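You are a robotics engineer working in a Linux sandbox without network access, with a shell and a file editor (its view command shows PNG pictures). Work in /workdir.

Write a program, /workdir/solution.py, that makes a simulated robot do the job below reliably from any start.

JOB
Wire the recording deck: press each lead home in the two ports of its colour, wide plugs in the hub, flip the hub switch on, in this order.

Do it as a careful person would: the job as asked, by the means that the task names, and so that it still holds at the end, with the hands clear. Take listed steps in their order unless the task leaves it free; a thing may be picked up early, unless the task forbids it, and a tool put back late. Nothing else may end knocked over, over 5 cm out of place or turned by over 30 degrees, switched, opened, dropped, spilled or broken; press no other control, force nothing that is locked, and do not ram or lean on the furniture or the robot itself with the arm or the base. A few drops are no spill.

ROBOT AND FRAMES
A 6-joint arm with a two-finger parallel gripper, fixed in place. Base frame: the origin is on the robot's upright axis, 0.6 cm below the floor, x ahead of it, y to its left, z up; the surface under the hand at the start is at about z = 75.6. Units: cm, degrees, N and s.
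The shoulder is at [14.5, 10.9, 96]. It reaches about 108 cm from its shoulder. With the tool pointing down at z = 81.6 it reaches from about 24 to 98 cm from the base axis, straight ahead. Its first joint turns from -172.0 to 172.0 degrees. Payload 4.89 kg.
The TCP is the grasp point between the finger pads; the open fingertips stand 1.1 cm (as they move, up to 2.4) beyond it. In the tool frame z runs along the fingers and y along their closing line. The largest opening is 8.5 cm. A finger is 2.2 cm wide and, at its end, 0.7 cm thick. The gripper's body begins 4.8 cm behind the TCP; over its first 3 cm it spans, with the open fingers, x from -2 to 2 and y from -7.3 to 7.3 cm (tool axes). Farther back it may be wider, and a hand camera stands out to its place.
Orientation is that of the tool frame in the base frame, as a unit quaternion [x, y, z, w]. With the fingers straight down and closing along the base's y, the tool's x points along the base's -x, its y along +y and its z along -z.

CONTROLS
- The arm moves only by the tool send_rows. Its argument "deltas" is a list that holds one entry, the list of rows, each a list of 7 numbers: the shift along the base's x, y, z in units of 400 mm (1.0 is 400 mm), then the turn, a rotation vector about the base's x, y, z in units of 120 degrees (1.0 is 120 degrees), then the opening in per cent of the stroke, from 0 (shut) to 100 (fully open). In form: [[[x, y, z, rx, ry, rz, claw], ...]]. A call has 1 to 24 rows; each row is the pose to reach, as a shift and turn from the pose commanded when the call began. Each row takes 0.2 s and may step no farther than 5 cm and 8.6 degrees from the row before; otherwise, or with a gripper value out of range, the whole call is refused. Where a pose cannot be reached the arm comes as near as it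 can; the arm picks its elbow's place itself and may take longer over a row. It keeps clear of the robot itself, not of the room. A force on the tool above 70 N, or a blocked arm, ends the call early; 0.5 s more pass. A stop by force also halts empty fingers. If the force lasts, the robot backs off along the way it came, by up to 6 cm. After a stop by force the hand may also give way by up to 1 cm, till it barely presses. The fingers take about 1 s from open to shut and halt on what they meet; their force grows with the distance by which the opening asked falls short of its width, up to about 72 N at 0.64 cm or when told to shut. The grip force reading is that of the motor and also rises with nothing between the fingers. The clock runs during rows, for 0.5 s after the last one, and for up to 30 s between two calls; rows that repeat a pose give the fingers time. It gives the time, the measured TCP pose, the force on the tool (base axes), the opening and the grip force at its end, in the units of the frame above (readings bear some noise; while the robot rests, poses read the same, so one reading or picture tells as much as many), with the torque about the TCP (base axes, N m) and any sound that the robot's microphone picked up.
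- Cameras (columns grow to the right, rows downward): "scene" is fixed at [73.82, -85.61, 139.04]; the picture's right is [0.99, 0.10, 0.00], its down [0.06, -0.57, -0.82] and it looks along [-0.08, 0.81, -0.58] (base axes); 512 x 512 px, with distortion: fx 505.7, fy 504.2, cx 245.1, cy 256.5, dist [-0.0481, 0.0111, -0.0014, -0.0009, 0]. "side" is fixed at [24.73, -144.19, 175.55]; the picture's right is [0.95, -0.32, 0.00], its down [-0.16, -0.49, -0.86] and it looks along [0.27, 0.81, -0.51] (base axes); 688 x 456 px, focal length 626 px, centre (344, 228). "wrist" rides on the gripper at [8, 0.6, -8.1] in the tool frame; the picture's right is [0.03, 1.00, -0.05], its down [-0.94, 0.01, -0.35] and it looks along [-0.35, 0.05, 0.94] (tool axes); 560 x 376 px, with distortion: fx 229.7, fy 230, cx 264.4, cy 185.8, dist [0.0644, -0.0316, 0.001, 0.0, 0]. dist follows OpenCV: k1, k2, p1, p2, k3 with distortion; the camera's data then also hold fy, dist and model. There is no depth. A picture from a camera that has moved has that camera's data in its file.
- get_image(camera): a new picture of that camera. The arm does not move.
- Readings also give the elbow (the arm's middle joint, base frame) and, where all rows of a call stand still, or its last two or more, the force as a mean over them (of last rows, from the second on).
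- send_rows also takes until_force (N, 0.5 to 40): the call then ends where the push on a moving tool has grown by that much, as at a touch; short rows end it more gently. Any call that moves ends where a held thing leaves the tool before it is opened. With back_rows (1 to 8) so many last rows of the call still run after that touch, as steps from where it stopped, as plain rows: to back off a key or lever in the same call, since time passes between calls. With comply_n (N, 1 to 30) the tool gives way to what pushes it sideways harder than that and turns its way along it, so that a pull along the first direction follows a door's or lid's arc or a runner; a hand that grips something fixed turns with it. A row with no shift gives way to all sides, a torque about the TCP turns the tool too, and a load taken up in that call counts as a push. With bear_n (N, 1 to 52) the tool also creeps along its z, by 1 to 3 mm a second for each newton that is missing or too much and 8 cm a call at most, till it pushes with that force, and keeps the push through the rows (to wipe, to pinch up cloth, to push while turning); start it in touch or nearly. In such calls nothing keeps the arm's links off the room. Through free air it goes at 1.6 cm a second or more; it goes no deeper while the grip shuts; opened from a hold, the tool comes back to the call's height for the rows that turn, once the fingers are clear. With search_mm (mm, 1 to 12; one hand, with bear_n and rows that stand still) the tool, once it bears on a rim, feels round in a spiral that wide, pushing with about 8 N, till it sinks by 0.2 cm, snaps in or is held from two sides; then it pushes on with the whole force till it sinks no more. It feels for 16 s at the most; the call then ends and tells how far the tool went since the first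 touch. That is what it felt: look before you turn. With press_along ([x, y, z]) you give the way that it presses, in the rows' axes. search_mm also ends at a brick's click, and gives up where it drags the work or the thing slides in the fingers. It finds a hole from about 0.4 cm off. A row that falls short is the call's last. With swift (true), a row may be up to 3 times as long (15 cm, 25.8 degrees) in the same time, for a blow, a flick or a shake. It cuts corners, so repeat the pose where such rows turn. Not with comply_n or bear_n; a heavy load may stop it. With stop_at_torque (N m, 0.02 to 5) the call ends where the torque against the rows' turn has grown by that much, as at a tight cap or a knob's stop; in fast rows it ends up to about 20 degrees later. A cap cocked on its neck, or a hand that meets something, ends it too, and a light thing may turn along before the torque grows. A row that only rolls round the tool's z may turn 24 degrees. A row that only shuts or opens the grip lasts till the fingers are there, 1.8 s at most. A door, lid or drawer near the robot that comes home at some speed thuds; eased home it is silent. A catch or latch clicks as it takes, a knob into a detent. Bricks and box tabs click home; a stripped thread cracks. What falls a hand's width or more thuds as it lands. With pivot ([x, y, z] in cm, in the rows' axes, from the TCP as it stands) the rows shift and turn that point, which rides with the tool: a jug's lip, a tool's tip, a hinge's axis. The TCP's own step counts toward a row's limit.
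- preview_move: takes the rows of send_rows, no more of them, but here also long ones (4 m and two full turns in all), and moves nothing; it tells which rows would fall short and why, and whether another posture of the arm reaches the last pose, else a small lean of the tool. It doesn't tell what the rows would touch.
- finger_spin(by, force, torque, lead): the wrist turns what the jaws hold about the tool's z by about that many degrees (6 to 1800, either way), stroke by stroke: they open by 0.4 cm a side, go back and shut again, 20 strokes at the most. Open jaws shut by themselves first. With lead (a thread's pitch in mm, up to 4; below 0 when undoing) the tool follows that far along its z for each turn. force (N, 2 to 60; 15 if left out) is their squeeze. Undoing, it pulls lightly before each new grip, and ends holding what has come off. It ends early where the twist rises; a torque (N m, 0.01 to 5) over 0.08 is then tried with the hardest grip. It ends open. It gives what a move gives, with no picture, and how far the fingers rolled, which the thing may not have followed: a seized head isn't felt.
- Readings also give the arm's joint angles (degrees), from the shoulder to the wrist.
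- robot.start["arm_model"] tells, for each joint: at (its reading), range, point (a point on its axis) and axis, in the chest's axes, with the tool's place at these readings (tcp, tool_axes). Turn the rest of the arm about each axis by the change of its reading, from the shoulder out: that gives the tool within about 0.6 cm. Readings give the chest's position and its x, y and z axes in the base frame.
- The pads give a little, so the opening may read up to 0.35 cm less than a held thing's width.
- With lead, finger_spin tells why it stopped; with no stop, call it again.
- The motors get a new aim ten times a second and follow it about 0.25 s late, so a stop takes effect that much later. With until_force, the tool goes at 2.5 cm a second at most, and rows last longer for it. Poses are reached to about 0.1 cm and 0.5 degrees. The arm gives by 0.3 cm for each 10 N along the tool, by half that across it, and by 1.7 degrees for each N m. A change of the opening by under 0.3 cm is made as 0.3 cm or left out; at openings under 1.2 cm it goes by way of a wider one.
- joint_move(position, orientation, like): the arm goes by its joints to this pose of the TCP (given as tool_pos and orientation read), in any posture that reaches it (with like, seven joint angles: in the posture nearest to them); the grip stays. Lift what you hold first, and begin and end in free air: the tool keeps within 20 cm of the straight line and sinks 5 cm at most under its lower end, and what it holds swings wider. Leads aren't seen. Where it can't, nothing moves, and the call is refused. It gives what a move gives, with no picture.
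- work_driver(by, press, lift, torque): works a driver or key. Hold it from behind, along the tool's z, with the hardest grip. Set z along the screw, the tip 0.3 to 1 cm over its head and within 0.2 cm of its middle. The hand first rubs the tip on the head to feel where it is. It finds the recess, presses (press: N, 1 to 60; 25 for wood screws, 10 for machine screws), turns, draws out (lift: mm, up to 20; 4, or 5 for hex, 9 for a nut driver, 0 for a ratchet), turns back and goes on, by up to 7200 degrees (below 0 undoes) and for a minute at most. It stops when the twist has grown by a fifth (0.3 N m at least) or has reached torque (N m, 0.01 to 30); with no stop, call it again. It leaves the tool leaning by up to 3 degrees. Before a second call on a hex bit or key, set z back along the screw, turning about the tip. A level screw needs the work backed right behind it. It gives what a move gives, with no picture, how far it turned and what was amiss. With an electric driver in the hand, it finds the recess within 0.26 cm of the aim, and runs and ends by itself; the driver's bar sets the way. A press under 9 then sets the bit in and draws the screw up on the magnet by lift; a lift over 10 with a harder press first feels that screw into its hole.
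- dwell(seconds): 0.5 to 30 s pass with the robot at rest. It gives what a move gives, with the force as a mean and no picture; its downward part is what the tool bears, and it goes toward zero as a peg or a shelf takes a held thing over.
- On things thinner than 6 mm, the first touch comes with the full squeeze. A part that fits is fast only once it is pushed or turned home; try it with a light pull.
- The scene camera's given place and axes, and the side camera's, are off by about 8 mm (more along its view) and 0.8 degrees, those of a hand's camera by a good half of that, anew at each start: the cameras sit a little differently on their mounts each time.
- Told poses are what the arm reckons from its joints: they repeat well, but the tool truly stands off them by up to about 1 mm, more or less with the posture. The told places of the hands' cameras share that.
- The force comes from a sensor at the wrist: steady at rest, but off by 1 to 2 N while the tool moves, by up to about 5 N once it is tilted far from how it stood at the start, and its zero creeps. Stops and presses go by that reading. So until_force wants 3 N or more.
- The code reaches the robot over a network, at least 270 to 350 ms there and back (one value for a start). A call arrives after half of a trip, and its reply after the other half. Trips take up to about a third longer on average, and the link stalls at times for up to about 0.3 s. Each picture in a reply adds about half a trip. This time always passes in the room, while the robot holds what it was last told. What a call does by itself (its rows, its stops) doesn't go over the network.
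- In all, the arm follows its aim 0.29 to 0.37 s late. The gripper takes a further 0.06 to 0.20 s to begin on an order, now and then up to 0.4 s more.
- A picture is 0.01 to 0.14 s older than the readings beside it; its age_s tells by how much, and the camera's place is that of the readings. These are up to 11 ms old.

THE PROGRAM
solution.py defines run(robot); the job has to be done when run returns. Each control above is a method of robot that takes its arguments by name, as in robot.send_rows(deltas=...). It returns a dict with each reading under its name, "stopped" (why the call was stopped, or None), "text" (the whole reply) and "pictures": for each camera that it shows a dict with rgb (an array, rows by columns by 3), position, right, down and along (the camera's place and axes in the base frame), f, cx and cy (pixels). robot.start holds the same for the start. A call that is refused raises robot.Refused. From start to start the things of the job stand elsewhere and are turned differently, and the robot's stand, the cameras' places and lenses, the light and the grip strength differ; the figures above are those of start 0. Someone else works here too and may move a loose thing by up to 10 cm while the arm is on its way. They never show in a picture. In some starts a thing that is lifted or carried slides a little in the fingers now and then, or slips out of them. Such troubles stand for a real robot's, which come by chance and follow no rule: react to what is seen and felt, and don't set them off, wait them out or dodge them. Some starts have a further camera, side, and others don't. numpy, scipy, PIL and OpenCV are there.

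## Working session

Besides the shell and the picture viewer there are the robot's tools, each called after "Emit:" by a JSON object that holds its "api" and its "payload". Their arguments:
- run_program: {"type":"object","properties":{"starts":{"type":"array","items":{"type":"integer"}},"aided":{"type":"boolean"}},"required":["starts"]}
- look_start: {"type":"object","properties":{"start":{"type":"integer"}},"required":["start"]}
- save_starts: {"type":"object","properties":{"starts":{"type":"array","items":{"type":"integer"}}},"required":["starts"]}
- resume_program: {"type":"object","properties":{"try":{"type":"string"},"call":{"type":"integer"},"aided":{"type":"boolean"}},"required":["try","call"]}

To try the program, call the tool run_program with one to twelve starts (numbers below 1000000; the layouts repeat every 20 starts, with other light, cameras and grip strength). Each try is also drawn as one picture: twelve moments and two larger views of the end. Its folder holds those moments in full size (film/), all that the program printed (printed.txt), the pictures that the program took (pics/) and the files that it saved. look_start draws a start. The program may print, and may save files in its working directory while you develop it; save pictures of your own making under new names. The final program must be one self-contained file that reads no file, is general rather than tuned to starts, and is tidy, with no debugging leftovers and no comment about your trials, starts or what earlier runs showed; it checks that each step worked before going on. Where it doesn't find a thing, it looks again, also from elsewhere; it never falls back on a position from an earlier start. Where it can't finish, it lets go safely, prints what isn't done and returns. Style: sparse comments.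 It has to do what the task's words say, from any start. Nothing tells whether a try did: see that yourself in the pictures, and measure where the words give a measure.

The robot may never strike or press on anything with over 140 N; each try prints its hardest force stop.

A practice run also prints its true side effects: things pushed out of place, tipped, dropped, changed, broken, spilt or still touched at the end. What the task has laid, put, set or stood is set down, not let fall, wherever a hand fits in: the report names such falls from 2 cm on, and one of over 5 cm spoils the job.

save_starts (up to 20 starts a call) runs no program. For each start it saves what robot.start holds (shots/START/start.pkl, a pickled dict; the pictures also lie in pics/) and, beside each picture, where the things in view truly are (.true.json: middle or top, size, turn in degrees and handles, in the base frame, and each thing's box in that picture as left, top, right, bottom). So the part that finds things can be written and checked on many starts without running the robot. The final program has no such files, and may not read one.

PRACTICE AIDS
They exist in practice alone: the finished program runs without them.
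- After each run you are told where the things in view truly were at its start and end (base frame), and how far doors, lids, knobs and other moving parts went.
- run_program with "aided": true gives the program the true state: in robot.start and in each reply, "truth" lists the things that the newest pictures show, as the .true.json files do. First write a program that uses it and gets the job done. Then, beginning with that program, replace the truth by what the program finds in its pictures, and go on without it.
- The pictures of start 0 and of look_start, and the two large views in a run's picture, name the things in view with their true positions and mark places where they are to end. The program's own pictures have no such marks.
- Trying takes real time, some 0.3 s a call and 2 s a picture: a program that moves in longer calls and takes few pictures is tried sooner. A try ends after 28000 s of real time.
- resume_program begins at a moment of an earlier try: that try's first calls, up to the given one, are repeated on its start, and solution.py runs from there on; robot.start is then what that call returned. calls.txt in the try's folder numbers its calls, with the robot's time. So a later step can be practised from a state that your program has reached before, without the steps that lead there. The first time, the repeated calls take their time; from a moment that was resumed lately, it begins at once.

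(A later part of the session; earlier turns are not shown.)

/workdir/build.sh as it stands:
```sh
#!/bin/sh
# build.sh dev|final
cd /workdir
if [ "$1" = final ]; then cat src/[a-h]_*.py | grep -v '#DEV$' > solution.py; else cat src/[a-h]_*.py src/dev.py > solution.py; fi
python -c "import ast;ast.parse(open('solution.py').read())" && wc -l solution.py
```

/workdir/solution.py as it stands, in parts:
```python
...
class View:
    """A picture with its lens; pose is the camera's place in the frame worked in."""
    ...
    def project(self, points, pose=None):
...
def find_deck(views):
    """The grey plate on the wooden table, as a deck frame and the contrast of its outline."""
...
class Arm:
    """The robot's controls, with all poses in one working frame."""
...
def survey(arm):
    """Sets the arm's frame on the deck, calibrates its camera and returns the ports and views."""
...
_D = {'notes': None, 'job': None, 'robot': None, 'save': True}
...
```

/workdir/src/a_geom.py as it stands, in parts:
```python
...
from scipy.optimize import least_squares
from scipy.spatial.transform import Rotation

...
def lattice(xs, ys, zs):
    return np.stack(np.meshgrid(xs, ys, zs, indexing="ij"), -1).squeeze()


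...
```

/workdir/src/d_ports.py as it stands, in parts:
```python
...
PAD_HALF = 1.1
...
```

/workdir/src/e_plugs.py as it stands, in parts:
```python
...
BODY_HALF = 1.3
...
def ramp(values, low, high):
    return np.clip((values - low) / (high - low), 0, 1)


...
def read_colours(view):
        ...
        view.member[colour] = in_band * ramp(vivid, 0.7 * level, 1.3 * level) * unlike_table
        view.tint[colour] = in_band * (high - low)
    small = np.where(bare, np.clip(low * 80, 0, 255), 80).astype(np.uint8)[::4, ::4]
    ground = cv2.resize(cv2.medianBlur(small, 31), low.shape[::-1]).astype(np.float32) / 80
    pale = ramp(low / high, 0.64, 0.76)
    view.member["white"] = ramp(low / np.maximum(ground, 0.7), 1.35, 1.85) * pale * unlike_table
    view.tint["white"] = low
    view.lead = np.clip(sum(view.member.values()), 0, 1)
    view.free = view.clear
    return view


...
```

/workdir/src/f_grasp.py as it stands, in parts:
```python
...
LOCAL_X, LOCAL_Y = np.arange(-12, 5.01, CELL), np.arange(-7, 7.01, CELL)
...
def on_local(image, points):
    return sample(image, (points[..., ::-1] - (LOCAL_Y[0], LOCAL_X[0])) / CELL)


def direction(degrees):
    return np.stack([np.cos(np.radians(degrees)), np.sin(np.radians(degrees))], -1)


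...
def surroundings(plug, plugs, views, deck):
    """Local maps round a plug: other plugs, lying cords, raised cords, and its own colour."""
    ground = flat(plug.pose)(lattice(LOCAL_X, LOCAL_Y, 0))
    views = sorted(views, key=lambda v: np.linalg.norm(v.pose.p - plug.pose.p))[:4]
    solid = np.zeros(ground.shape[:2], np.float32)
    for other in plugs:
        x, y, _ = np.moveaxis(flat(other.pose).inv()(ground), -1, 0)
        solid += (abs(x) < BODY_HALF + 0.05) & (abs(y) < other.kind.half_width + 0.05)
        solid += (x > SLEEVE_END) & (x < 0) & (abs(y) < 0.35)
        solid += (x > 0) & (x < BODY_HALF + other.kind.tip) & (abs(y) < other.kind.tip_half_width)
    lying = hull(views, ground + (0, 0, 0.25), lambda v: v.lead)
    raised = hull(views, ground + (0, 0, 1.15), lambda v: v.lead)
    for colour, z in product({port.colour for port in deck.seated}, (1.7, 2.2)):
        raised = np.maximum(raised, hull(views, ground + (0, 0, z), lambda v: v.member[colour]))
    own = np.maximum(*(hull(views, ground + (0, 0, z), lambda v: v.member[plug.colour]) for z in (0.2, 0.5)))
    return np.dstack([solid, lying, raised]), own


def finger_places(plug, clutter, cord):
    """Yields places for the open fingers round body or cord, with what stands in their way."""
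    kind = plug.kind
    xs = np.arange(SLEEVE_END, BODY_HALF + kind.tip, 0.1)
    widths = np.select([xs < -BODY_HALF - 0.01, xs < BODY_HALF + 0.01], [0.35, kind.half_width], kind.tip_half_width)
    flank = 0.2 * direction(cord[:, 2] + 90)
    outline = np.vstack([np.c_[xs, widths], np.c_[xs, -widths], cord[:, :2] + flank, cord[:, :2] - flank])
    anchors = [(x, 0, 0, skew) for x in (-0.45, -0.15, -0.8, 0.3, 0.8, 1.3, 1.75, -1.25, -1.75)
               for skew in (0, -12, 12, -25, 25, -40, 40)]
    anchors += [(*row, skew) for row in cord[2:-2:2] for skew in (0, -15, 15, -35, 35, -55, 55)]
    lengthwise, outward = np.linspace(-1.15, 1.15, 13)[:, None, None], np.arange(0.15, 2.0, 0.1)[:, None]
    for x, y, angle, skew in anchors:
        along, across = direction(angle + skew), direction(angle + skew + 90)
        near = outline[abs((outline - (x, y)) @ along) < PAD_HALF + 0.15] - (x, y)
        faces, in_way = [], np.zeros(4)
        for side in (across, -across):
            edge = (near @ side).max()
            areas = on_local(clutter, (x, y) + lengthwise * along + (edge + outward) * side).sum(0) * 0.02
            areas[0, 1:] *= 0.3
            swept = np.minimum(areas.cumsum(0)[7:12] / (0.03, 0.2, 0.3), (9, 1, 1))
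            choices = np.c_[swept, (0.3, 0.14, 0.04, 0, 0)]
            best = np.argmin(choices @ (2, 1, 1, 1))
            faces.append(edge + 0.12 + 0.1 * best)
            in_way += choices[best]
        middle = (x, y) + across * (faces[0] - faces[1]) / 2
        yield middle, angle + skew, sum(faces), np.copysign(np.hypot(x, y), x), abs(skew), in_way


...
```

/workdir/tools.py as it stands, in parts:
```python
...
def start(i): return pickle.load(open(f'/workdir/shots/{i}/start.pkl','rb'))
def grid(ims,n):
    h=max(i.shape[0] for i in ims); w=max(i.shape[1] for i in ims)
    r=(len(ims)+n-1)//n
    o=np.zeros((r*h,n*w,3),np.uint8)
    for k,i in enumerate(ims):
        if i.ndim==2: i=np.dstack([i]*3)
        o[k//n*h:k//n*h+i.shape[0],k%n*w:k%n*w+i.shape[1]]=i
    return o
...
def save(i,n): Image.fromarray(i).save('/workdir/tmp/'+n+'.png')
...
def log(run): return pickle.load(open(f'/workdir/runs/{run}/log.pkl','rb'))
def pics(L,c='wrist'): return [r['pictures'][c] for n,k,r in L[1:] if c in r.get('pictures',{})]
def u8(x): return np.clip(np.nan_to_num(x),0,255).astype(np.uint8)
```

View /workdir/tmp/a.png

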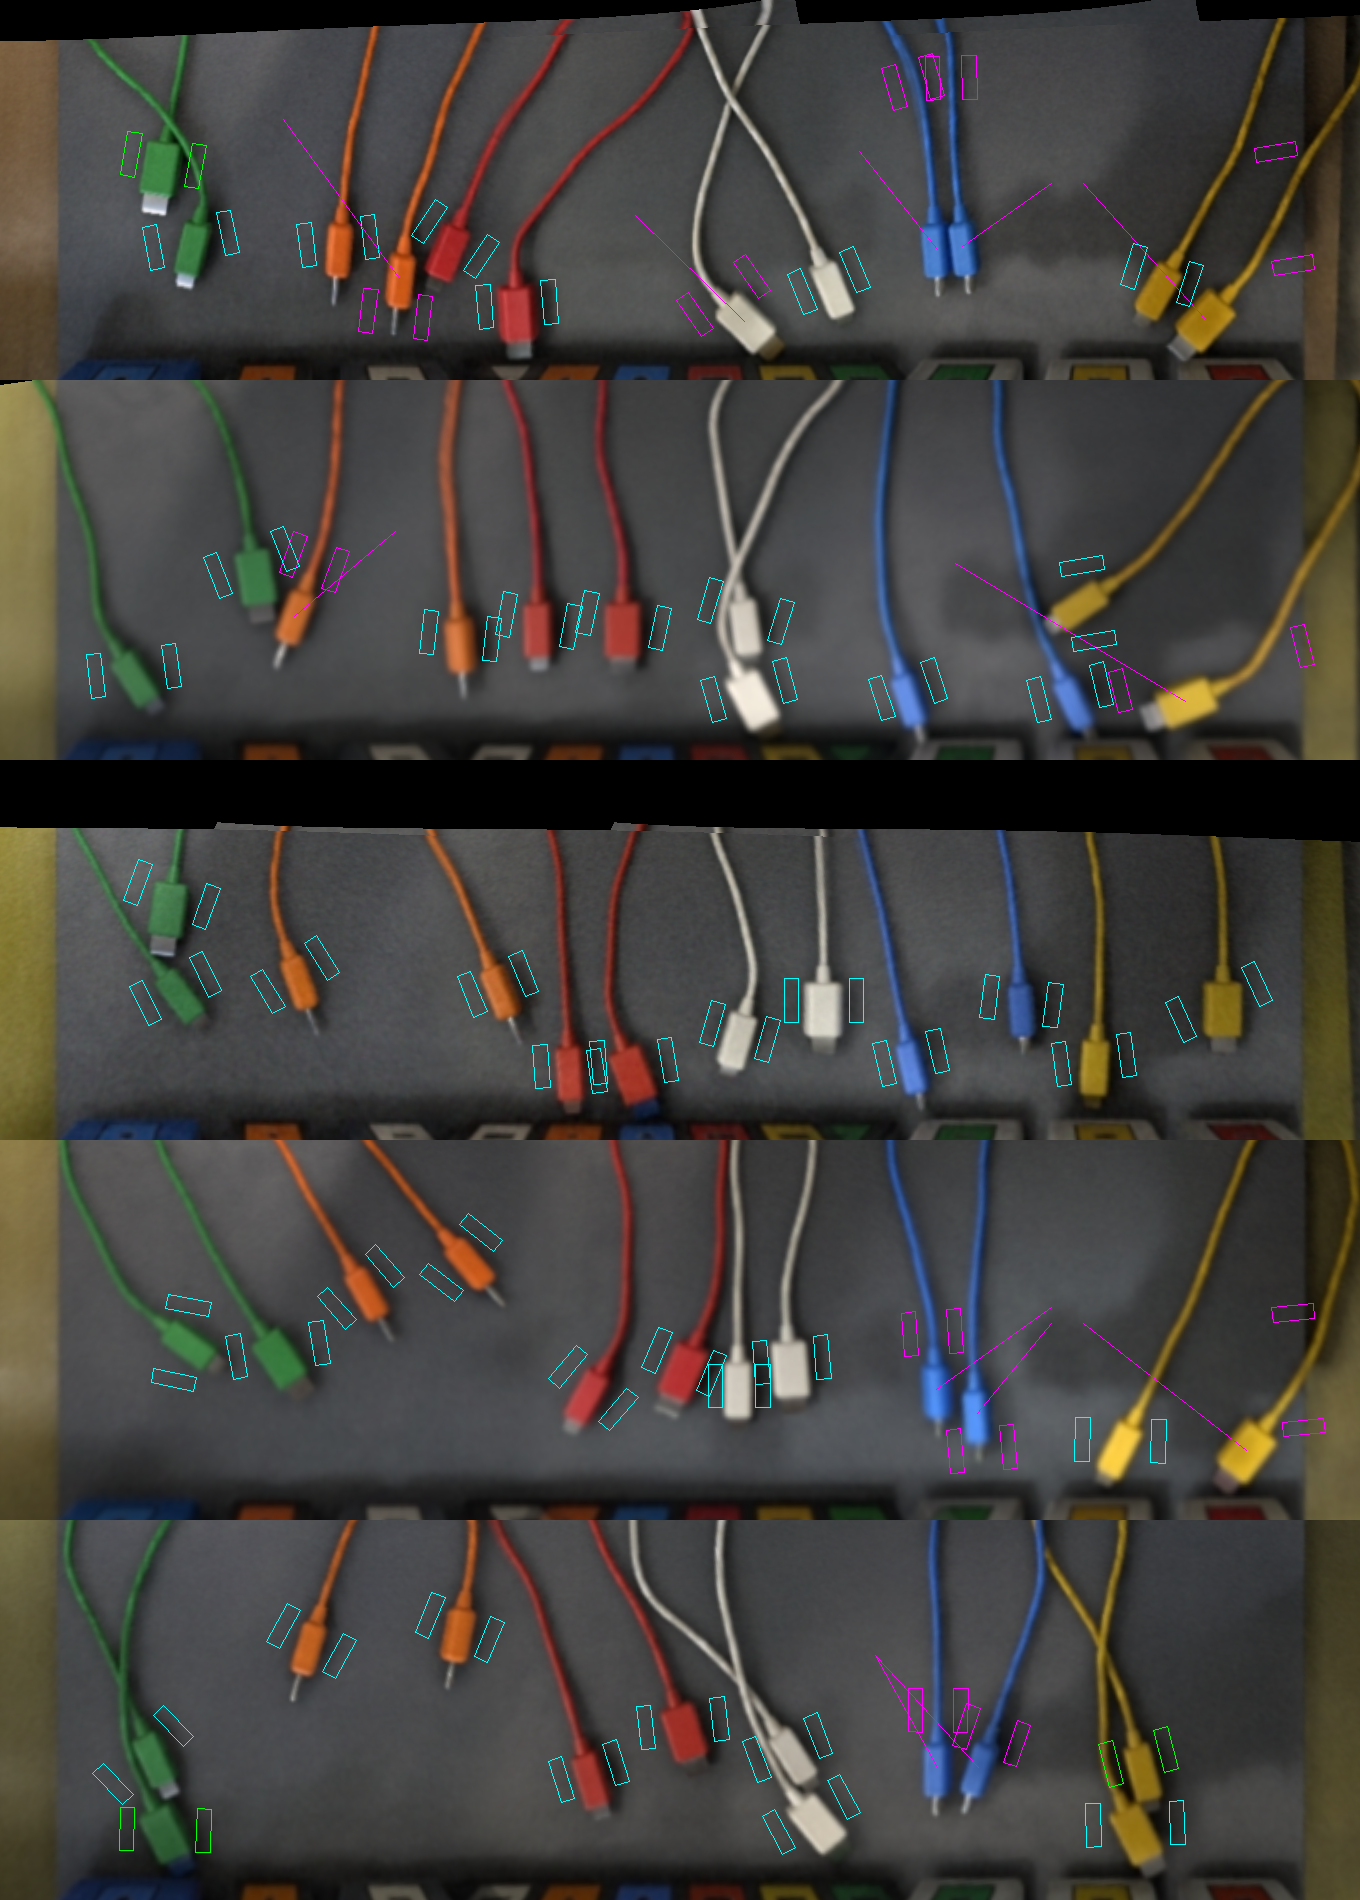

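```bash
cd /workdir && python - <<'E'
p='/workdir/src/f_grasp.py'; s=open(p).read()
a=s.index("    lengthwise, outward = np.linspace"); b=s.index("        middle = (x, y) + across")
s=s[:a]+'''    cells = lattice(LOCAL_X, LOCAL_Y, 0)[..., :2]
    inside = abs(cells[..., 1]) < np.interp(cells[..., 0], xs, widths, 0, 0)
    clutter = clutter * np.float32(~inside * ramp(cKDTree(outline).query(cells, distance_upper_bound=0.3)[0], 0.12, 0.22))[..., None]
    lengthwise, outward = np.linspace(-1.15, 1.15, 13)[:, None, None], np.arange(-2.45, 1.3, 0.1)[:, None]
    for x, y, angle, skew in anchors:
        along, across = direction(angle + skew), direction(angle + skew + 90)
        near = outline[abs((outline - (x, y)) @ along) < PAD_HALF + 0.15] - (x, y)
        faces, in_way = [], np.zeros(4)
        for side in (across, -across):
            edge = (near @ side).max()
            strips = on_local(clutter, (x, y) + lengthwise * along + (edge + outward) * side).sum(0)
            swept = (0.02 * strips * (edge + outward > 0)).cumsum(0)[-5:]
            choices = np.c_[np.minimum(swept / (0.03, 0.2, 0.3), (9, 1, 1)), (0.3, 0.14, 0.05, 0.01, 0)]
            best = np.argmin(choices @ (2, 1, 1, 1))
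            faces.append(edge + 0.12 + 0.1 * best)
            in_way += choices[best]
'''+s[b:]
s=s.replace('''    flank = 0.2 * direction(cord[:, 2] + 90)
    outline = np.vstack([np.c_[xs, widths], np.c_[xs, -widths], cord[:, :2] + flank, cord[:, :2] - flank])
''','''    fine = ndimage.zoom(cord, (4, 1), order=1, mode="nearest")
    outline = np.vstack([np.c_[xs, widths], np.c_[xs, -widths]]
                        + [fine[:, :2] + r * direction(fine[:, 2] + 90) for r in (-0.2, 0, 0.2)]
                        + [lattice(x, np.linspace(-1, 1, 15) * kind.half_width, 0)[:, :2] for x in (-BODY_HALF, BODY_HALF)])
''')
open(p,'w').write(s)
p='/workdir/src/a_geom.py'; s=open(p).read()
s=s.replace("from scipy.spatial.transform","from scipy.spatial import cKDTree\nfrom scipy.spatial.transform")
open(p,'w').write(s)
p='/workdir/src/e_plugs.py'; s=open(p).read()
s=s.replace('''    view.free = view.clear
    return view
''','''    strength = np.where(view.member["white"] > 0.1, low - ground, high - low)
    view.thin = view.lead * ramp(strength / (cv2.dilate(strength, np.ones((5, 5))) + 1e-3), 0.35, 0.6)
    view.free = view.clear
    return view
''')
open(p,'w').write(s)
p='/workdir/src/f_grasp.py'; s=open(p).read()
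s=s.replace("lambda v: v.lead","lambda v: v.thin").replace("lambda v: v.member[colour]))","lambda v: v.member[colour] * v.thin))")
open(p,'w').write(s)
E
./build.sh dev; python t7.py | cut -c1-420; python -c "
from PIL import Image
i=Image.open('/workdir/tmp/a.png'); i.resize((i.width*3//4,i.height*3//4),Image.LANCZOS).save('/workdir/tmp/a.png')"
```

```text
1239 solution.py
   wR(-2,-8,4|80|0.0,4.5) nR(-5,-12,-22|88|0.2,5.6) rO(-6,-17,-5|89|0.0,1.3) rO(-6,-17,-5|89|0.0,2.1) rO(-4,-14,-7|88|2.6,3.5) rO(-4,-14,-7|88|2.6,3.3) wY(-2,26,-42|80|5.8,8.3) nY(-4,24,-30|86|1.4,2.3) wG(-10,-26,-10|63|2.3,4.8) nG(-6,-24,-14|79|0.8,6.0) rB(-6,13,5|70|3.1,7.0) rB(-6,13,5|70|3.1,4.1) rB(-6,14,5|66|3.0,7.0) rB(-6,14,5|66|3.0,4.0) nW(-4,8,23|78|0.0,6.3) wW(-2,3,46|64|2.5,5.6)
0.7601823806762695
   wR(-6,-3,0|91|0.1,6.5) nR(-6,-7,1|87|0.0,4.6) rO(-6,-19,-20|87|2.6,3.7) rO(-6,-19,-20|87|2.6,6.1) rO(-5,-11,5|88|0.0,4.4) rO(-5,-11,5|88|0.0,4.7) wY(-2,25,-66|76|5.5,8.6) nY(-7,20,-56|79|0.5,4.0) wG(-8,-21,9|87|0.1,1.9) nG(-3,-27,32|79|2.0,3.0) rB(-2,20,26|84|0.1,4.9) rB(-2,20,26|84|0.1,4.7) rB(-2,12,18|81|0.0,4.8) rB(-2,12,18|81|0.0,4.5) nW(-6,3,8|59|1.7,2.6) wW(-2,4,27|77|0.4,4.7)
0.7595999240875244
   wR(-2,-2,21|82|0.0,4.5) nR(-2,-5,4|79|0.0,4.8) rO(-7,-19,20|89|0.0,0.4) rO(-7,-19,20|89|0.0,4.4) rO(-6,-9,22|87|0.0,2.3) rO(-6,-9,22|87|0.0,3.8) wY(-6,27,-0|85|2.3,6.3) nY(-3,21,-4|86|0.3,1.8) wG(-11,-26,-8|71|0.2,4.3) nG(-6,-25,38|79|0.1,4.2) rB(-3,12,13|79|0.0,5.7) rB(-3,12,13|79|0.0,5.1) rB(-6,17,4|90|0.0,5.7) rB(-6,17,4|90|0.0,5.2) nW(-4,3,-16|79|0.0,0.6) wW(-6,7,-0|78|0.0,3.7)
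0.6972322463989258
   wR(-6,0,-23|89|0.4,5.1) nR(-5,-5,-28|88|0.0,4.7) rO(-12,-11,40|86|0.0,3.0) rO(-12,-11,40|86|0.0,2.9) rO(-10,-16,29|87|0.0,2.9) rO(-10,-16,29|87|0.0,2.9) wY(-2,28,-38|88|7.4,8.8) nY(-3,22,-26|89|0.5,1.5) wG(-7,-20,34|81|0.5,2.6) nG(-8,-25,54|80|1.7,6.1) rB(-4,15,5|81|2.5,5.3) rB(-4,15,5|81|2.5,7.0) rB(-6,13,4|88|2.5,5.3) rB(-6,13,4|88|2.5,7.0) nW(-6,3,0|79|0.5,2.6) wW(-7,6,5|80|0.1,2.3)
0.7836835384368896
   wR(-7,0,18|90|0.0,2.9) nR(-5,-4,17|85|0.0,2.8) rO(-12,-19,-17|90|0.0,0.4) rO(-12,-19,-17|90|0.0,2.5) rO(-12,-11,-10|90|0.0,1.4) rO(-12,-11,-10|90|0.0,2.5) wY(-2,23,27|81|2.7,7.1) nY(-5,23,15|78|2.3,4.8) wG(-6,-27,19|61|2.3,6.0) nG(-2,-26,24|65|2.7,7.0) rB(-6,15,-19|87|2.4,8.0) rB(-6,15,-19|87|2.4,6.9) rB(-6,13,-0|89|2.6,8.1) rB(-6,13,-0|89|2.6,7.0) nW(-6,6,33|62|0.3,1.2) wW(-3,7,41|80|0.2,1.6)
0.7162511348724365
```

View /workdir/tmp/a.png

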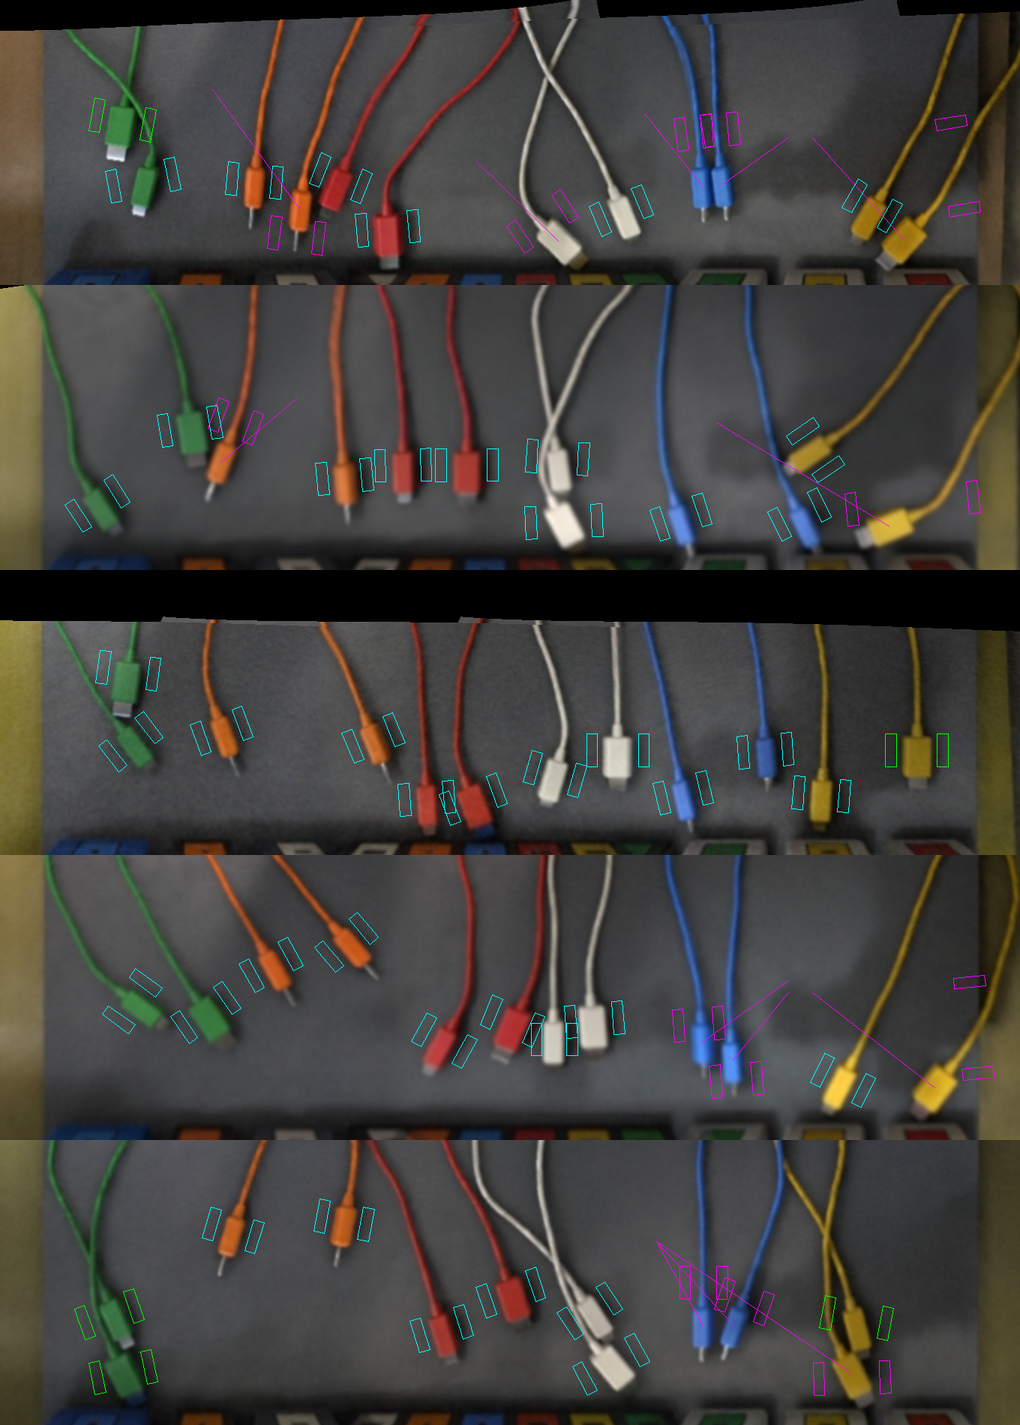

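```bash
cd /workdir && sed -i 's/^DEV_ROUNDS = .*/DEV_ROUNDS = 4/' src/dev.py && ./build.sh dev
```

```text
1239 solution.py
```

Emit:
{"api": "run_program", "payload": {"starts": [9,0], "aided": true}}

```text
start 9: the program ran to its end; ended at 292 s after 133 calls; force stops 0; side effects: none; picture: runs/006_start9/film.png
truly, at the start (base frame, cm): red lead middle [71.4, -5.0, 75.8]; wide red plug middle [82.4, -4.6, 76.0], turned -79.0 degrees; narrow red plug middle [81.7, -7.7, 76.0], turned -96.0 degrees; yellow lead middle [74.3, 22.5, 75.8]; wide yellow plug middle [84.1, 25.0, 76.0], turned -100.0 degrees; narrow yellow plug middle [85.8, 18.2, 76.0], turned -103.0 degrees; green lead middle [62.6, -27.9, 75.8]; wide green plug middle [70.5, -26.2, 76.0], turned -108.0 degrees; narrow green plug middle [74.8, -26.4, 76.0], turned -61.0 degrees; white lead middle [70.5, 3.7, 75.8]; wide white plug middle [80.8, 5.3, 76.0], turned -100.0 degrees; narrow white plug middle [81.5, 0.8, 76.0], turned -116.0 degrees; orange lead middle [65.7, -15.5, 75.8]; round orange plug middle [77.5, -10.4, 76.1], turned -78.0 degrees; round orange plug middle [75.4, -20.3, 76.1], turned -80.0 degrees; blue lead middle [72.6, 11.4, 75.8]
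truly, at the end (base frame, cm): red lead middle [71.6, -7.8, 75.8]; wide red plug middle [82.5, -4.7, 76.0], turned -73.0 degrees; narrow red plug middle [82.1, -7.9, 76.0], turned -81.0 degrees; yellow lead middle [75.1, 21.4, 76.2]; wide yellow plug middle [84.1, 25.0, 76.0], turned -99.0 degrees; narrow yellow plug middle [87.1, 18.2, 77.9], turned -99.0 degrees; green lead middle [62.6, -27.9, 75.8]; wide green plug middle [70.5, -26.2, 76.0], turned -108.0 degrees; narrow green plug middle [74.8, -26.4, 76.0], turned -61.0 degrees; white lead middle [71.0, -12.8, 76.9]; wide white plug middle [82.2, -10.9, 78.1], turned -100.0 degrees; narrow white plug middle [81.3, -16.7, 77.9], turned -101.0 degrees; orange lead middle [68.6, -18.3, 76.2]; round orange plug middle [77.8, -10.3, 76.1], turned -67.0 degrees; round orange plug middle [80.4, -22.7, 78.0], turned -100.0 degrees; blue lead middle [72.6, 11.4, 75.8]

start 0: the program ran to its end; ended at 198 s after 108 calls; force stops 0; side effects: none; picture: runs/006_start0/film.png
truly, at the start (base frame, cm): red lead middle [72.9, -19.7, 77.0]; wide red plug middle [82.7, -25.2, 77.2], turned -99.0 degrees; narrow red plug middle [78.8, -27.9, 77.2], turned -125.0 degrees; yellow lead middle [81.9, 14.6, 77.0]; wide yellow plug middle [90.8, 8.2, 77.2], turned -145.0 degrees; narrow yellow plug middle [88.7, 6.3, 77.2], turned -133.0 degrees; green lead middle [64.1, -41.5, 77.1]; wide green plug middle [71.7, -41.0, 77.2], turned -112.0 degrees; narrow green plug middle [75.8, -40.3, 77.3], turned -117.0 degrees; white lead middle [75.3, -12.3, 77.1]; wide white plug middle [85.7, -14.2, 77.2], turned -57.0 degrees; narrow white plug middle [85.0, -9.7, 77.2], turned -80.0 degrees; orange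 lead middle [69.0, -27.1, 77.1]; round orange plug middle [80.0, -30.7, 77.3], turned -110.0 degrees; round orange plug middle [77.8, -33.3, 77.3], turned -108.0 degrees; blue lead middle [73.6, -2.6, 77.0]
truly, at the end (base frame, cm): red lead middle [72.9, -19.7, 77.0]; wide red plug middle [82.7, -25.2, 77.2], turned -99.0 degrees; narrow red plug middle [78.8, -27.9, 77.2], turned -125.0 degrees; yellow lead middle [81.9, 14.6, 77.0]; wide yellow plug middle [90.8, 8.2, 77.2], turned -145.0 degrees; narrow yellow plug middle [88.7, 6.3, 77.2], turned -133.0 degrees; green lead middle [64.1, -41.5, 77.1]; wide green plug middle [71.7, -41.0, 77.2], turned -112.0 degrees; narrow green plug middle [75.8, -40.3, 77.3], turned -117.0 degrees; white lead middle [75.3, -12.3, 77.1]; wide white plug middle [85.7, -14.2, 77.2], turned -57.0 degrees; narrow white plug middle [85.0, -9.7, 77.2], turned -80.0 degrees; orange lead middle [69.0, -27.0, 77.1]; round orange plug middle [80.0, -30.7, 77.3], turned -110.0 degrees; round orange plug middle [77.8, -33.5, 77.3], turned -114.0 degrees; blue lead middle [73.6, -2.6, 77.0]
```

```bash
cd /workdir; cut -c1-420 runs/006_start9/notes.txt; cut -c1-220 runs/006_start0/notes.txt
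```

```text
frame [85.07 -2.71 75.51] -9.6 [ 7.35  0.29 -7.87] b-27.19 o-20.49 w-14.49 w-8.50 o-5.10 b-1.70 r1.70 y5.10 g8.50 g14.50 y21.00 r27.50
round 0 call 36 t 61 seated 0
   wR(-2,-2,21|79|0.1,4.5) nR(-2,-5,4|83|0.1,4.8) rO(-7,-19,20|89|0.0,0.4) rO(-7,-19,20|89|0.0,4.4) rO(-6,-9,22|91|0.0,2.3) rO(-6,-9,22|91|0.0,3.8) wY(-6,27,-1|91|0.3,5.3) nY(-3,21,-4|89|0.0,1.6) wG(-10,-26,-8|77|0.0,4.2) nG(-6,-25,38|85|0.1,4.1) rB(-6,17,4|85|0.0,5.8) rB(-6,17,4|85|0.0,5.2) rB(-3,12,13|84|0.0,5.7) rB(-3,12,13|84|0.0,5.1) nW(-4,3,-17|71|0.0,0.6) wW(-6,7,-1|76|0.0,3.7)
  -> round orange to -20.5
   close [-0.01 -0.02  0.  ] -1 0.83
   grasp cost 0.00 firm True body True gap 2.24 [-0.45  0.    0.22] skew -0 lean 8 z 0.55 true [-0.07  0.04  0.04] 0 tilt 90
   landed [-0.    0.02  0.06] 
   shut 1.19 57.4 
   carried [ 0.38 -0.42 -0.33] 1.19 
   held [0.01 0.   0.  ] pitch 0.0 score 0.54 true [-0.04 -0.03  0.06] 1 tilt 90
   before [ 0.02 -0.07  0.01] [ 0.26 -0.36  0.1 ]
   press [-0.16 -0.06  0.12] [-8.04 -0.5   0.46] 1.19 6.6 ['the tool went since the first touch: [0.7, -0.17, 0.13]', 'stopped in row 3: it sank and bears again, or is held from two sides; the commanded pose is now the measured one']
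   held [0.01 0.02 0.  ] pitch -0.0 score 0.56 true [-0.04  0.05  0.09] 1 tilt 90
   before [ 0.01  0.01 -0.01] [ 0.48 -0.43  0.1 ]
   press [-0.11  0.01  0.11] [-9.19 -0.7   0.54] 1.19 7.7 ['the tool went since the first touch: [0.78, -0.11, 0.15]', 'stopped in row 3: it sank and bears again, or is held from two sides; the commanded pose is now the measured one']
round 1 call 64 t 127 seated 1
   wR(-2,-2,21|80|0.2,4.5) nR(-2,-5,4|81|1.3,5.4) rO(-6,-9,30|91|0.0,2.3) wY(-6,27,-1|91|0.3,5.3) nY(-3,21,-4|85|0.7,2.0) wG(-10,-26,-8|74|0.1,4.2) nG(-6,-25,37|83|0.1,4.1) rB(-6,17,5|84|0.0,5.4) rB(-6,17,5|84|0.0,4.8) rB(-3,12,14|84|0.2,5.4) rB(-3,12,14|84|0.2,4.8) nW(-4,3,-17|70|0.0,0.6) wW(-6,7,-0|77|0.0,3.7)
  -> narrow white to -14.5
   close [ 0.05 -0.   -0.  ] 0 0.83
   grasp cost 0.00 firm True body True gap 2.34 [-0.45  0.    0.22] skew 0 lean 8 z 0.45 true [-0.05 -0.01  0.04] 0 tilt 90
   landed [-0.   -0.    0.01] 
   shut 1.29 57.8 
   carried [ 0.41 -0.19 -0.19] 1.29 
   held [0.45 0.02 0.01] pitch 2.5 score 0.27 true [-0.56 -0.04  0.05] -1 tilt 90
   before [-0.05 -0.   -0.04] [ 0.41 -0.64  0.3 ]
   press [0.65 0.   0.15] [-7.33 -0.83  0.69] 1.29 6.4 ['the tool went since the first touch: [0.69, -0.16, 0.22]', 'heard: snap', 'stopped in row 3: it sank and bears again, or is held from two sides; the commanded pose is now the measured one']
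round 2 call 87 t 182 seated 2
   seat orange -20.5 [-0.26 -0.03  0.07] 0.81 0.99
   wR(-2,-2,23|81|0.2,3.2) nR(-2,-6,12|79|1.2,5.0) rO(-6,-9,30|90|0.0,2.4) wY(-6,27,-1|91|0.3,3.3) nY(-3,21,-3|85|0.2,1.7) wG(-10,-26,-8|75|0.1,2.3) nG(-6,-25,37|83|0.1,3.7) rB(-6,17,5|85|0.0,5.4) rB(-6,17,5|85|0.0,4.7) rB(-3,12,14|85|0.0,5.3) rB(-3,12,14|85|0.0,4.7) wW(-7,5,48|74|0.0,2.2)
  -> narrow yellow to 21.0
   close [-0.06 -0.03 -0.  ] -1 0.85
   grasp cost 0.00 firm True body True gap 2.34 [-0.45 -0.    0.22] skew 0 lean 8 z 0.45 true [-0.04  0.03  0.03] -0 tilt 90
   landed [0.01 0.02 0.01] 
   shut 1.29 57.8 
   carried [ 0.38 -0.78 -0.3 ] 1.29 
   held [ 0.03 -0.   -0.  ] pitch 0.6 score 0.68 true [-0.12  0.01 -0.01] 1 tilt 90
   before [ 0.03 -0.07 -0.03] [ 0.08 -0.49  0.  ]
   press [0.2  0.01 0.17] [-8.07 -0.23  1.06] 1.29 10.8 ['the tool went since the first touch: [0.66, -0.09, 0.17]', 'heard: snap', 'stopped in row 3: it sank and bears again, or is held from two sides; the commanded pose is now the measured one']
round 3 call 110 t 234 seated 3
   seat yellow 21.0 [0.1  0.07 0.02] 0.38 0.5
   seat orange -20.5 [-0.25 -0.01  0.05] 0.8 0.99
   wR(-2,-2,24|79|0.3,2.8) nR(-2,-6,14|81|1.2,4.5) rO(-6,-9,30|91|0.0,2.4) wY(-6,27,0|90|0.3,3.3) nY(-19,-33,-150|44|3.9,4.1) wG(-10,-26,-7|75|0.1,2.3) nG(-6,-25,38|84|0.1,3.7) rB(-6,17,5|86|0.0,5.4) rB(-6,17,5|86|0.0,4.7) rB(-3,12,13|85|0.0,5.3) rB(-3,12,13|85|0.0,4.7) wW(-7,5,48|74|0.0,2.2)
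  -> wide white to -8.5
   close [-0.05  0.01 -0.  ] -1 0.86
   grasp cost 0.00 firm True body True gap 2.74 [-0.45 -0.    0.22] skew 0 lean 8 z 0.45 true [ 0.05 -0.    0.04] -0 tilt 90
   landed [0.03 0.01 0.04] 
   shut 1.68 58.0 
   carried [ 0.14 -0.65 -0.35] 1.68 
   held [0.03 0.02 0.  ] pitch -0.9 score 0.31 true [-0.03  0.04  0.05] 0 tilt 90
   before [ 0.04 -0.02  0.02] [ 0.03 -0.81 -0.1 ]
   press [ 0.12 -0.03  0.27] [-9.36 -1.45  0.81] 1.68 11.4 ['the tool went since the first touch: [0.71, -0.12, 0.23]', 'stopped in row 3: it sank and bears again, or is held from two sides; the commanded pose is now the measured one']
round 4 call 133 t 292 seated 3
   seat white -14.5 [ 0.    0.04 -0.04] 0.72 0.8
   seat orange -20.5 [-0.24 -0.02  0.  ] 0.84 0.99
frame [ 86.82 -15.15  77.74] -13.3 [ 7.48  1.26 -7.55] b-29.03 o-21.47 w-16.58 w-10.61 o-7.22 b-3.83 y2.95 g6.35 g12.37 y18.87 r25.35
round 0 call 36 t 64 seated 0
   nR(-5,-14,-22|89|0.1,3.6) rO(-5,-19,-5|89|0.0,0.4) rO(-5,-19,-5|89|0.0,0.5) rO(-4,-16,-7|86|2.7,3.6) rO(-4,-16,-7|86|2.7,1.8) wY(-2,24,-41|83|3.4,7.1) nY(-3,22,-29|87|0.4,1.8) wG(-9,-28,-10|76|2.4,4.8) nG(-5,-26,-14|8
  -> round orange to -21.5
   close [-0.33  0.04 -0.  ] 0 0.82
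   grasp cost 0.00 firm True body True gap 2.24 [-0.45  0.    0.22] skew -0 lean 8 z 0.55 true [ 0.47 -0.51 -1.01] 0 tilt 90
   landed [ 0.04  0.   -0.06] 
   shut 0.0 53.0 
   FAILED
round 1 call 54 t 98 seated 0
   nR(-5,-14,-22|89|0.1,3.6) rO(-5,-19,-8|88|1.3,2.1) rO(-5,-19,-8|88|1.3,1.2) rO(-4,-16,-7|84|2.7,4.6) rO(-4,-16,-7|84|2.7,1.8) wY(-2,24,-42|78|3.5,7.2) nY(-3,22,-29|86|0.7,2.0) wG(-9,-28,-10|77|2.3,4.8) nG(-5,-27,-14|8
  -> round orange to -7.2
   close [ 0.05  0.17 -0.  ] 0 0.75
   grasp cost 1.40 firm True body True gap 2.73 [-0.15  0.02  0.11] skew -12 lean 2 z 0.55 true [ 0.12 -0.58 -1.02] 0 tilt 90
   landed [0.07 0.04 0.01] 
   shut 0.0 58.0 
   FAILED
round 2 call 72 t 132 seated 0
   nR(-5,-14,-22|88|0.1,3.5) rO(-5,-19,-11|87|2.0,2.4) rO(-5,-19,-11|87|2.0,2.5) rO(-4,-16,-7|84|2.7,4.7) rO(-4,-16,-7|84|2.7,2.8) wY(-2,24,-42|79|3.4,7.1) nY(-3,22,-29|87|0.5,1.9) wG(-9,-28,-9|75|2.4,4.8) nG(-5,-27,-13|
  -> narrow yellow to 18.9
   close [-0.04  0.18 -0.  ] -1 0.85
   grasp cost 0.19 firm True body True gap 2.04 [-0.45 -0.15  0.22] skew 0 lean 8 z 0.45 true [ 0.27 -0.53 -0.97] 0 tilt 90
   landed [-0.02 -0.03  0.  ] 
   shut 0.0 57.8 
   FAILED
round 3 call 90 t 165 seated 0
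   nR(-5,-14,-22|88|0.1,3.6) rO(-5,-19,-11|86|1.9,2.4) rO(-5,-19,-11|86|1.9,2.5) rO(-4,-16,-7|82|2.7,4.7) rO(-4,-16,-7|82|2.7,2.8) wY(-2,24,-42|80|3.5,7.2) nY(-3,22,-29|86|2.6,3.9) wG(-9,-28,-10|75|2.4,4.8) nG(-5,-27,-14
  -> round orange to -21.5
   close [-0.35 -0.14 -0.  ] 0 0.83
   grasp cost 1.45 firm True body True gap 3.13 [-0.73 -0.16  0.22] skew 25 lean 8 z 0.55 true [ 0.51 -0.29 -1.01] 0 tilt 90
   landed [ 0.   -0.01  0.03] 
   shut 0.0 57.6 
   FAILED
round 4 call 108 t 197 seated 0
```

```bash
cd /workdir && cut -c1-150 runs/004_start9/notes.txt | tail -15; cat > rp.py <<'E'
from tools import *
import sys,time,glob
class Stop(Exception): pass
class Replay:
    class Refused(Exception): pass
    def __init__(s,run,upto=10**9):
        s.L=log(run); s.start=s.L[0][2]; s.i=0; s.upto=upto
    def get(s,i):
        r=dict(s.L[i][2])
        if r.get('pictures'): r['pictures']={c:{**p,'rgb':cv2.imdecode(p['rgb'],1)} for c,p in r['pictures'].items()}
        return r
    def __getattr__(s,name):
        def call(**kw):
            s.i+=1
            if s.i>s.upto or s.i>=len(s.L): raise Stop
            assert s.L[s.i][0]==name,(s.i,name,s.L[s.i][0])
            return s.get(s.i)
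        return call
exec(open('/workdir/solution.py').read())
_D['notes']=sys.stdout; _D['save']=False
def sheet(run,kind,n,lo=0,hi=10**9,scale=1,every=1):
    fs=[f for f in sorted(glob.glob(f'/workdir/runs/{run}/d*.jpg')) if any(k in f for k in kind.split()) and lo<=int(f.split('/')[-1][1:5])<=hi][::every]
    ims=[]
    for f in fs:
        im=np.array(Image.open(f)); im=cv2.resize(im,None,fx=scale,fy=scale,interpolation=cv2.INTER_AREA)
        if 'round' not in f: cv2.putText(im,f.split('/')[-1][1:5],(3,12),0,.4,(255,255,255))
        ims.append(im)
    return grid(ims,n)
E
python - <<'E'
import os; os.chdir('/workdir')
import sys; sys.path.insert(0,'.')
import rp
from rp import *
old=rp.adjust
def adj(views,ports,fix):
    print('in ',ports[:,1],ports[0],ports[-1]); r=old(views,ports,fix); print('out',r[0].p,r[0].yaw,r[2].p,r[3]); return r
rp.adjust=adj
R=Replay('006_start0'); a=Arm(R); a.frame,c=find_deck([View(R.start['pictures'][c]) for c in ('scene','wrist')]); print(a.frame.p,a.frame.yaw,a.told_mount.p)
ports,views,n=survey(a)
ims=[]
for v in views[:3]+views[3::2]:
    im=u8(v.rgb*1.3)
    for q in v.project(ports): cv2.circle(im,tuple(q.astype(int).tolist()),2,(255,0,255),-1)
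    ims.append(im)
save(grid(ims[:6],3),'a')
E
```

```text
146 try 0 0 0 [-1.98  0.02 -0.04] [ 0.2 -0.1 -0. ] [ 4.4 -2.2 -1.1] [ 0.11 -0.05  0.  ] 1.19 57.7 ['stopped in row 12: the force on the tool chan']
  truth [ -2.05 -20.45   2.48] 1 90 in hand [-0.07  0.03  0.12]
148 push [-1.98  0.02 -0.02] [ 0.1  0.1 -0.1] [ 1.8 -3.3 -1.9] [ 0.07 -0.01 -0.04] 1.19 57.4 []
149 push [-1.95  0.02 -0.01] [ 0.2  0.5 -0. ] [-4.8 -2.7 -1.4] [ 0.08  0.15 -0.02] 1.19 57.8 []
150 push [-1.83 -0.01 -0.03] [ 0.2  0.3 -0.1] [-6.  -3.1 -0.3] [ 0.06  0.11 -0.02] 1.19 57.8 []
151 push [-1.78 -0.01 -0.03] [ 0.2  0.5 -0.1] [-8.3 -3.1  0.1] [ 0.08  0.11 -0.02] 1.19 57.3 []
152 push [-1.72  0.03 -0.02] [ 0.3  0.7 -0. ] [-11.2  -2.1   1. ] [ 0.1   0.16 -0.  ] 1.19 57.7 []
153 push [-1.64  0.02 -0.01] [ 0.2  0.8 -0. ] [-14.   -2.4   1.4] [ 0.09  0.18 -0.03] 1.19 57.3 []
154 push [-1.59  0.01  0.  ] [ 0.2  0.9 -0. ] [-15.8  -2.5   1.6] [ 0.09  0.21 -0.01] 1.19 58.2 []
155 push [-1.35  0.01  0.01] [ 0.2  0.9 -0.1] [-15.   -3.1   1. ] [ 0.06  0.22 -0.03] 1.19 57.8 []
156 push [-1.21  0.02  0.  ] [ 0.2  0.8 -0. ] [-14.9  -2.3   0.9] [ 0.09  0.19 -0.01] 1.19 57.6 ['heard: snap']
  truth [ -1.32 -20.53   2.48] 0 89 in hand [-0.11 -0.04  0.08]
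158 relax [-1.22  0.01 -0.04] [ 0.  -0.2  0.1] [ 8.8 -4.1 -4.7] [ 0.08 -0.09 -0.07] 1.19 57.6 []
159 open [-1.21  0.   -0.04] [-0.1 -0.2  0.1] [-0.2 -1.1 -0.3] [ 0.15 -0.03  0.05] 2.34 0.0 []
  truth [ -1.32 -20.53   2.38] 1 90 in hand [ 0.64 -0.16 -6.06]
[ 86.53 -18.33  76.4 ] -13.000000000000002 [ 7.91  0.59 -8.15]
in  [-26.7 -20.  -14.   -8.   -4.6  -1.2   2.1   5.5   8.9  14.9  21.3  27.8] [ -1.4 -26.7   3.9] [-1.4 27.8  3.9]
out [-1.31  0.    1.33] -0.14701847047988467 [ 0.06 -0.    0.  ] [0 4 2 4 4 4 4 4 4 4 5 2]
in  [-26.7  -20.07 -14.08  -8.09  -4.68  -1.29   2.1    5.49   8.9   14.9   21.4   27.89] [ -0.  -26.7   2.4] [ 0.   27.89  2.4 ]
out [ 0.03  0.   -0.74] 0.03255935729061033 [ 0.32 -0.89  0.74] [1 4 4 8 8 6 4 8 8 6 7 4]
in  [-26.38 -19.72 -13.84  -7.73  -4.32  -0.93   2.46   5.85   9.27  15.26  21.75  28.26] [ -0.   -26.38   2.4 ] [-0.   28.26  2.4 ]
out [0.07 0.   0.38] 0.09645369606490753 [ 0.97 -0.75  0.58] [ 2  3  6 12  8  8  6 14 10  8  9  8]
in  [-25.  -18.5 -12.6  -6.9  -3.6  -0.2   6.5   9.9  16.   22.5  28.9] [  0.  -25.    2.5] [ 0.  28.9  2.5]
out [0.21 0.   0.05] -0.024738507970119752 [ 0.59 -0.46  0.64] [ 1  0  2 12  8  8 12 12 10 11  8]
in  [-25.53 -18.5  -13.05  -7.42  -4.02  -0.62   6.16   9.56  15.57  22.05  28.52] [  0.   -25.53   2.4 ] [-0.   28.52  2.4 ]
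out [0.55 0.   0.34] -0.25508235740229185 [0.63 0.2  0.74] [ 1  1  6 12  8  8 12 10 10 11  8]
```

View /workdir/tmp/a.png

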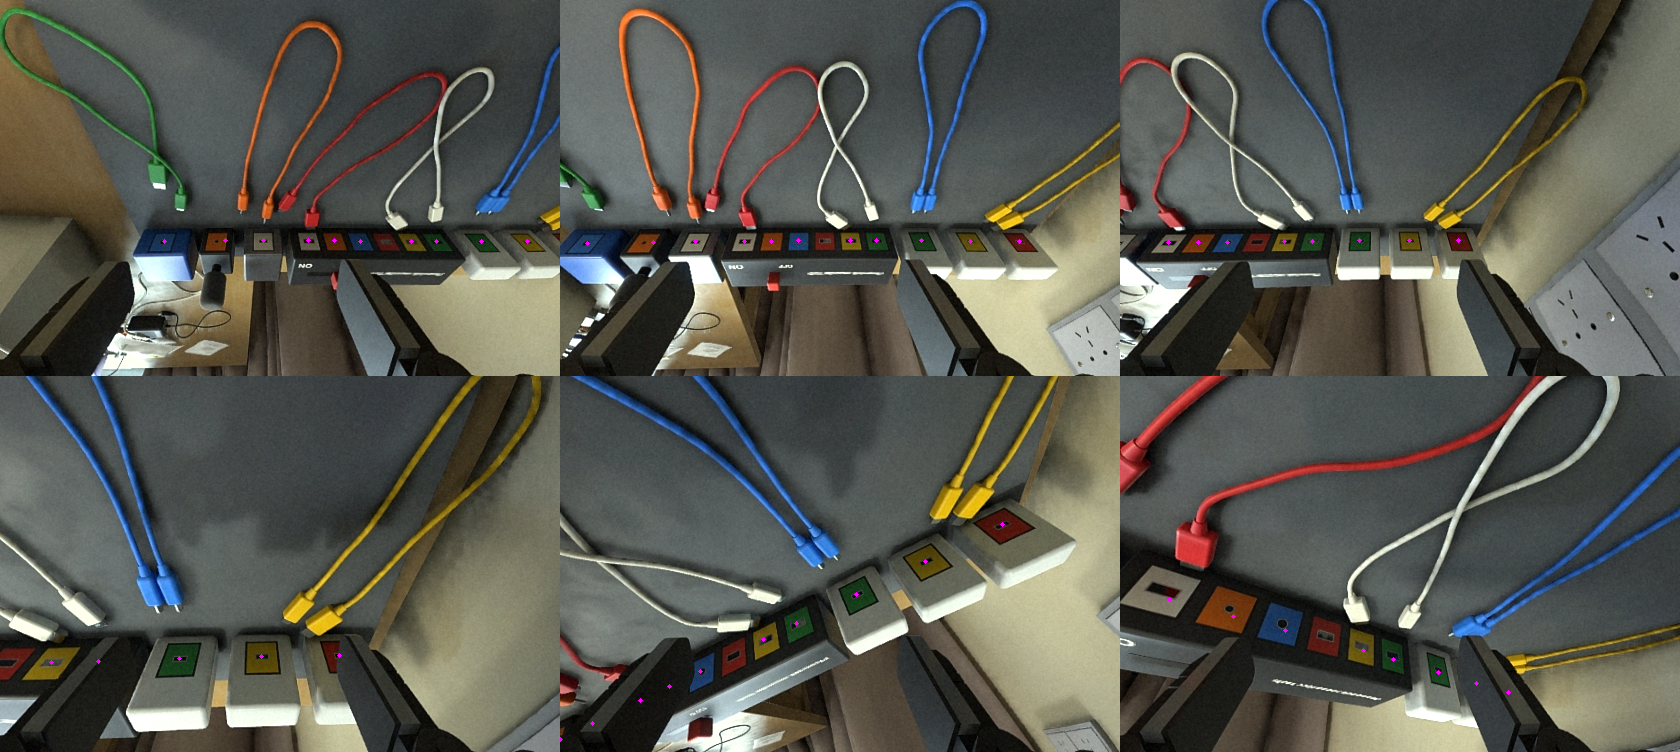

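```bash
cd /workdir && python - <<'E'
from rp import *
save(sheet('006_start9','held grasp',4),'a')
save(sheet('006_start9','round',2,lo=80),'b')
E
```

```text
(no output)
```

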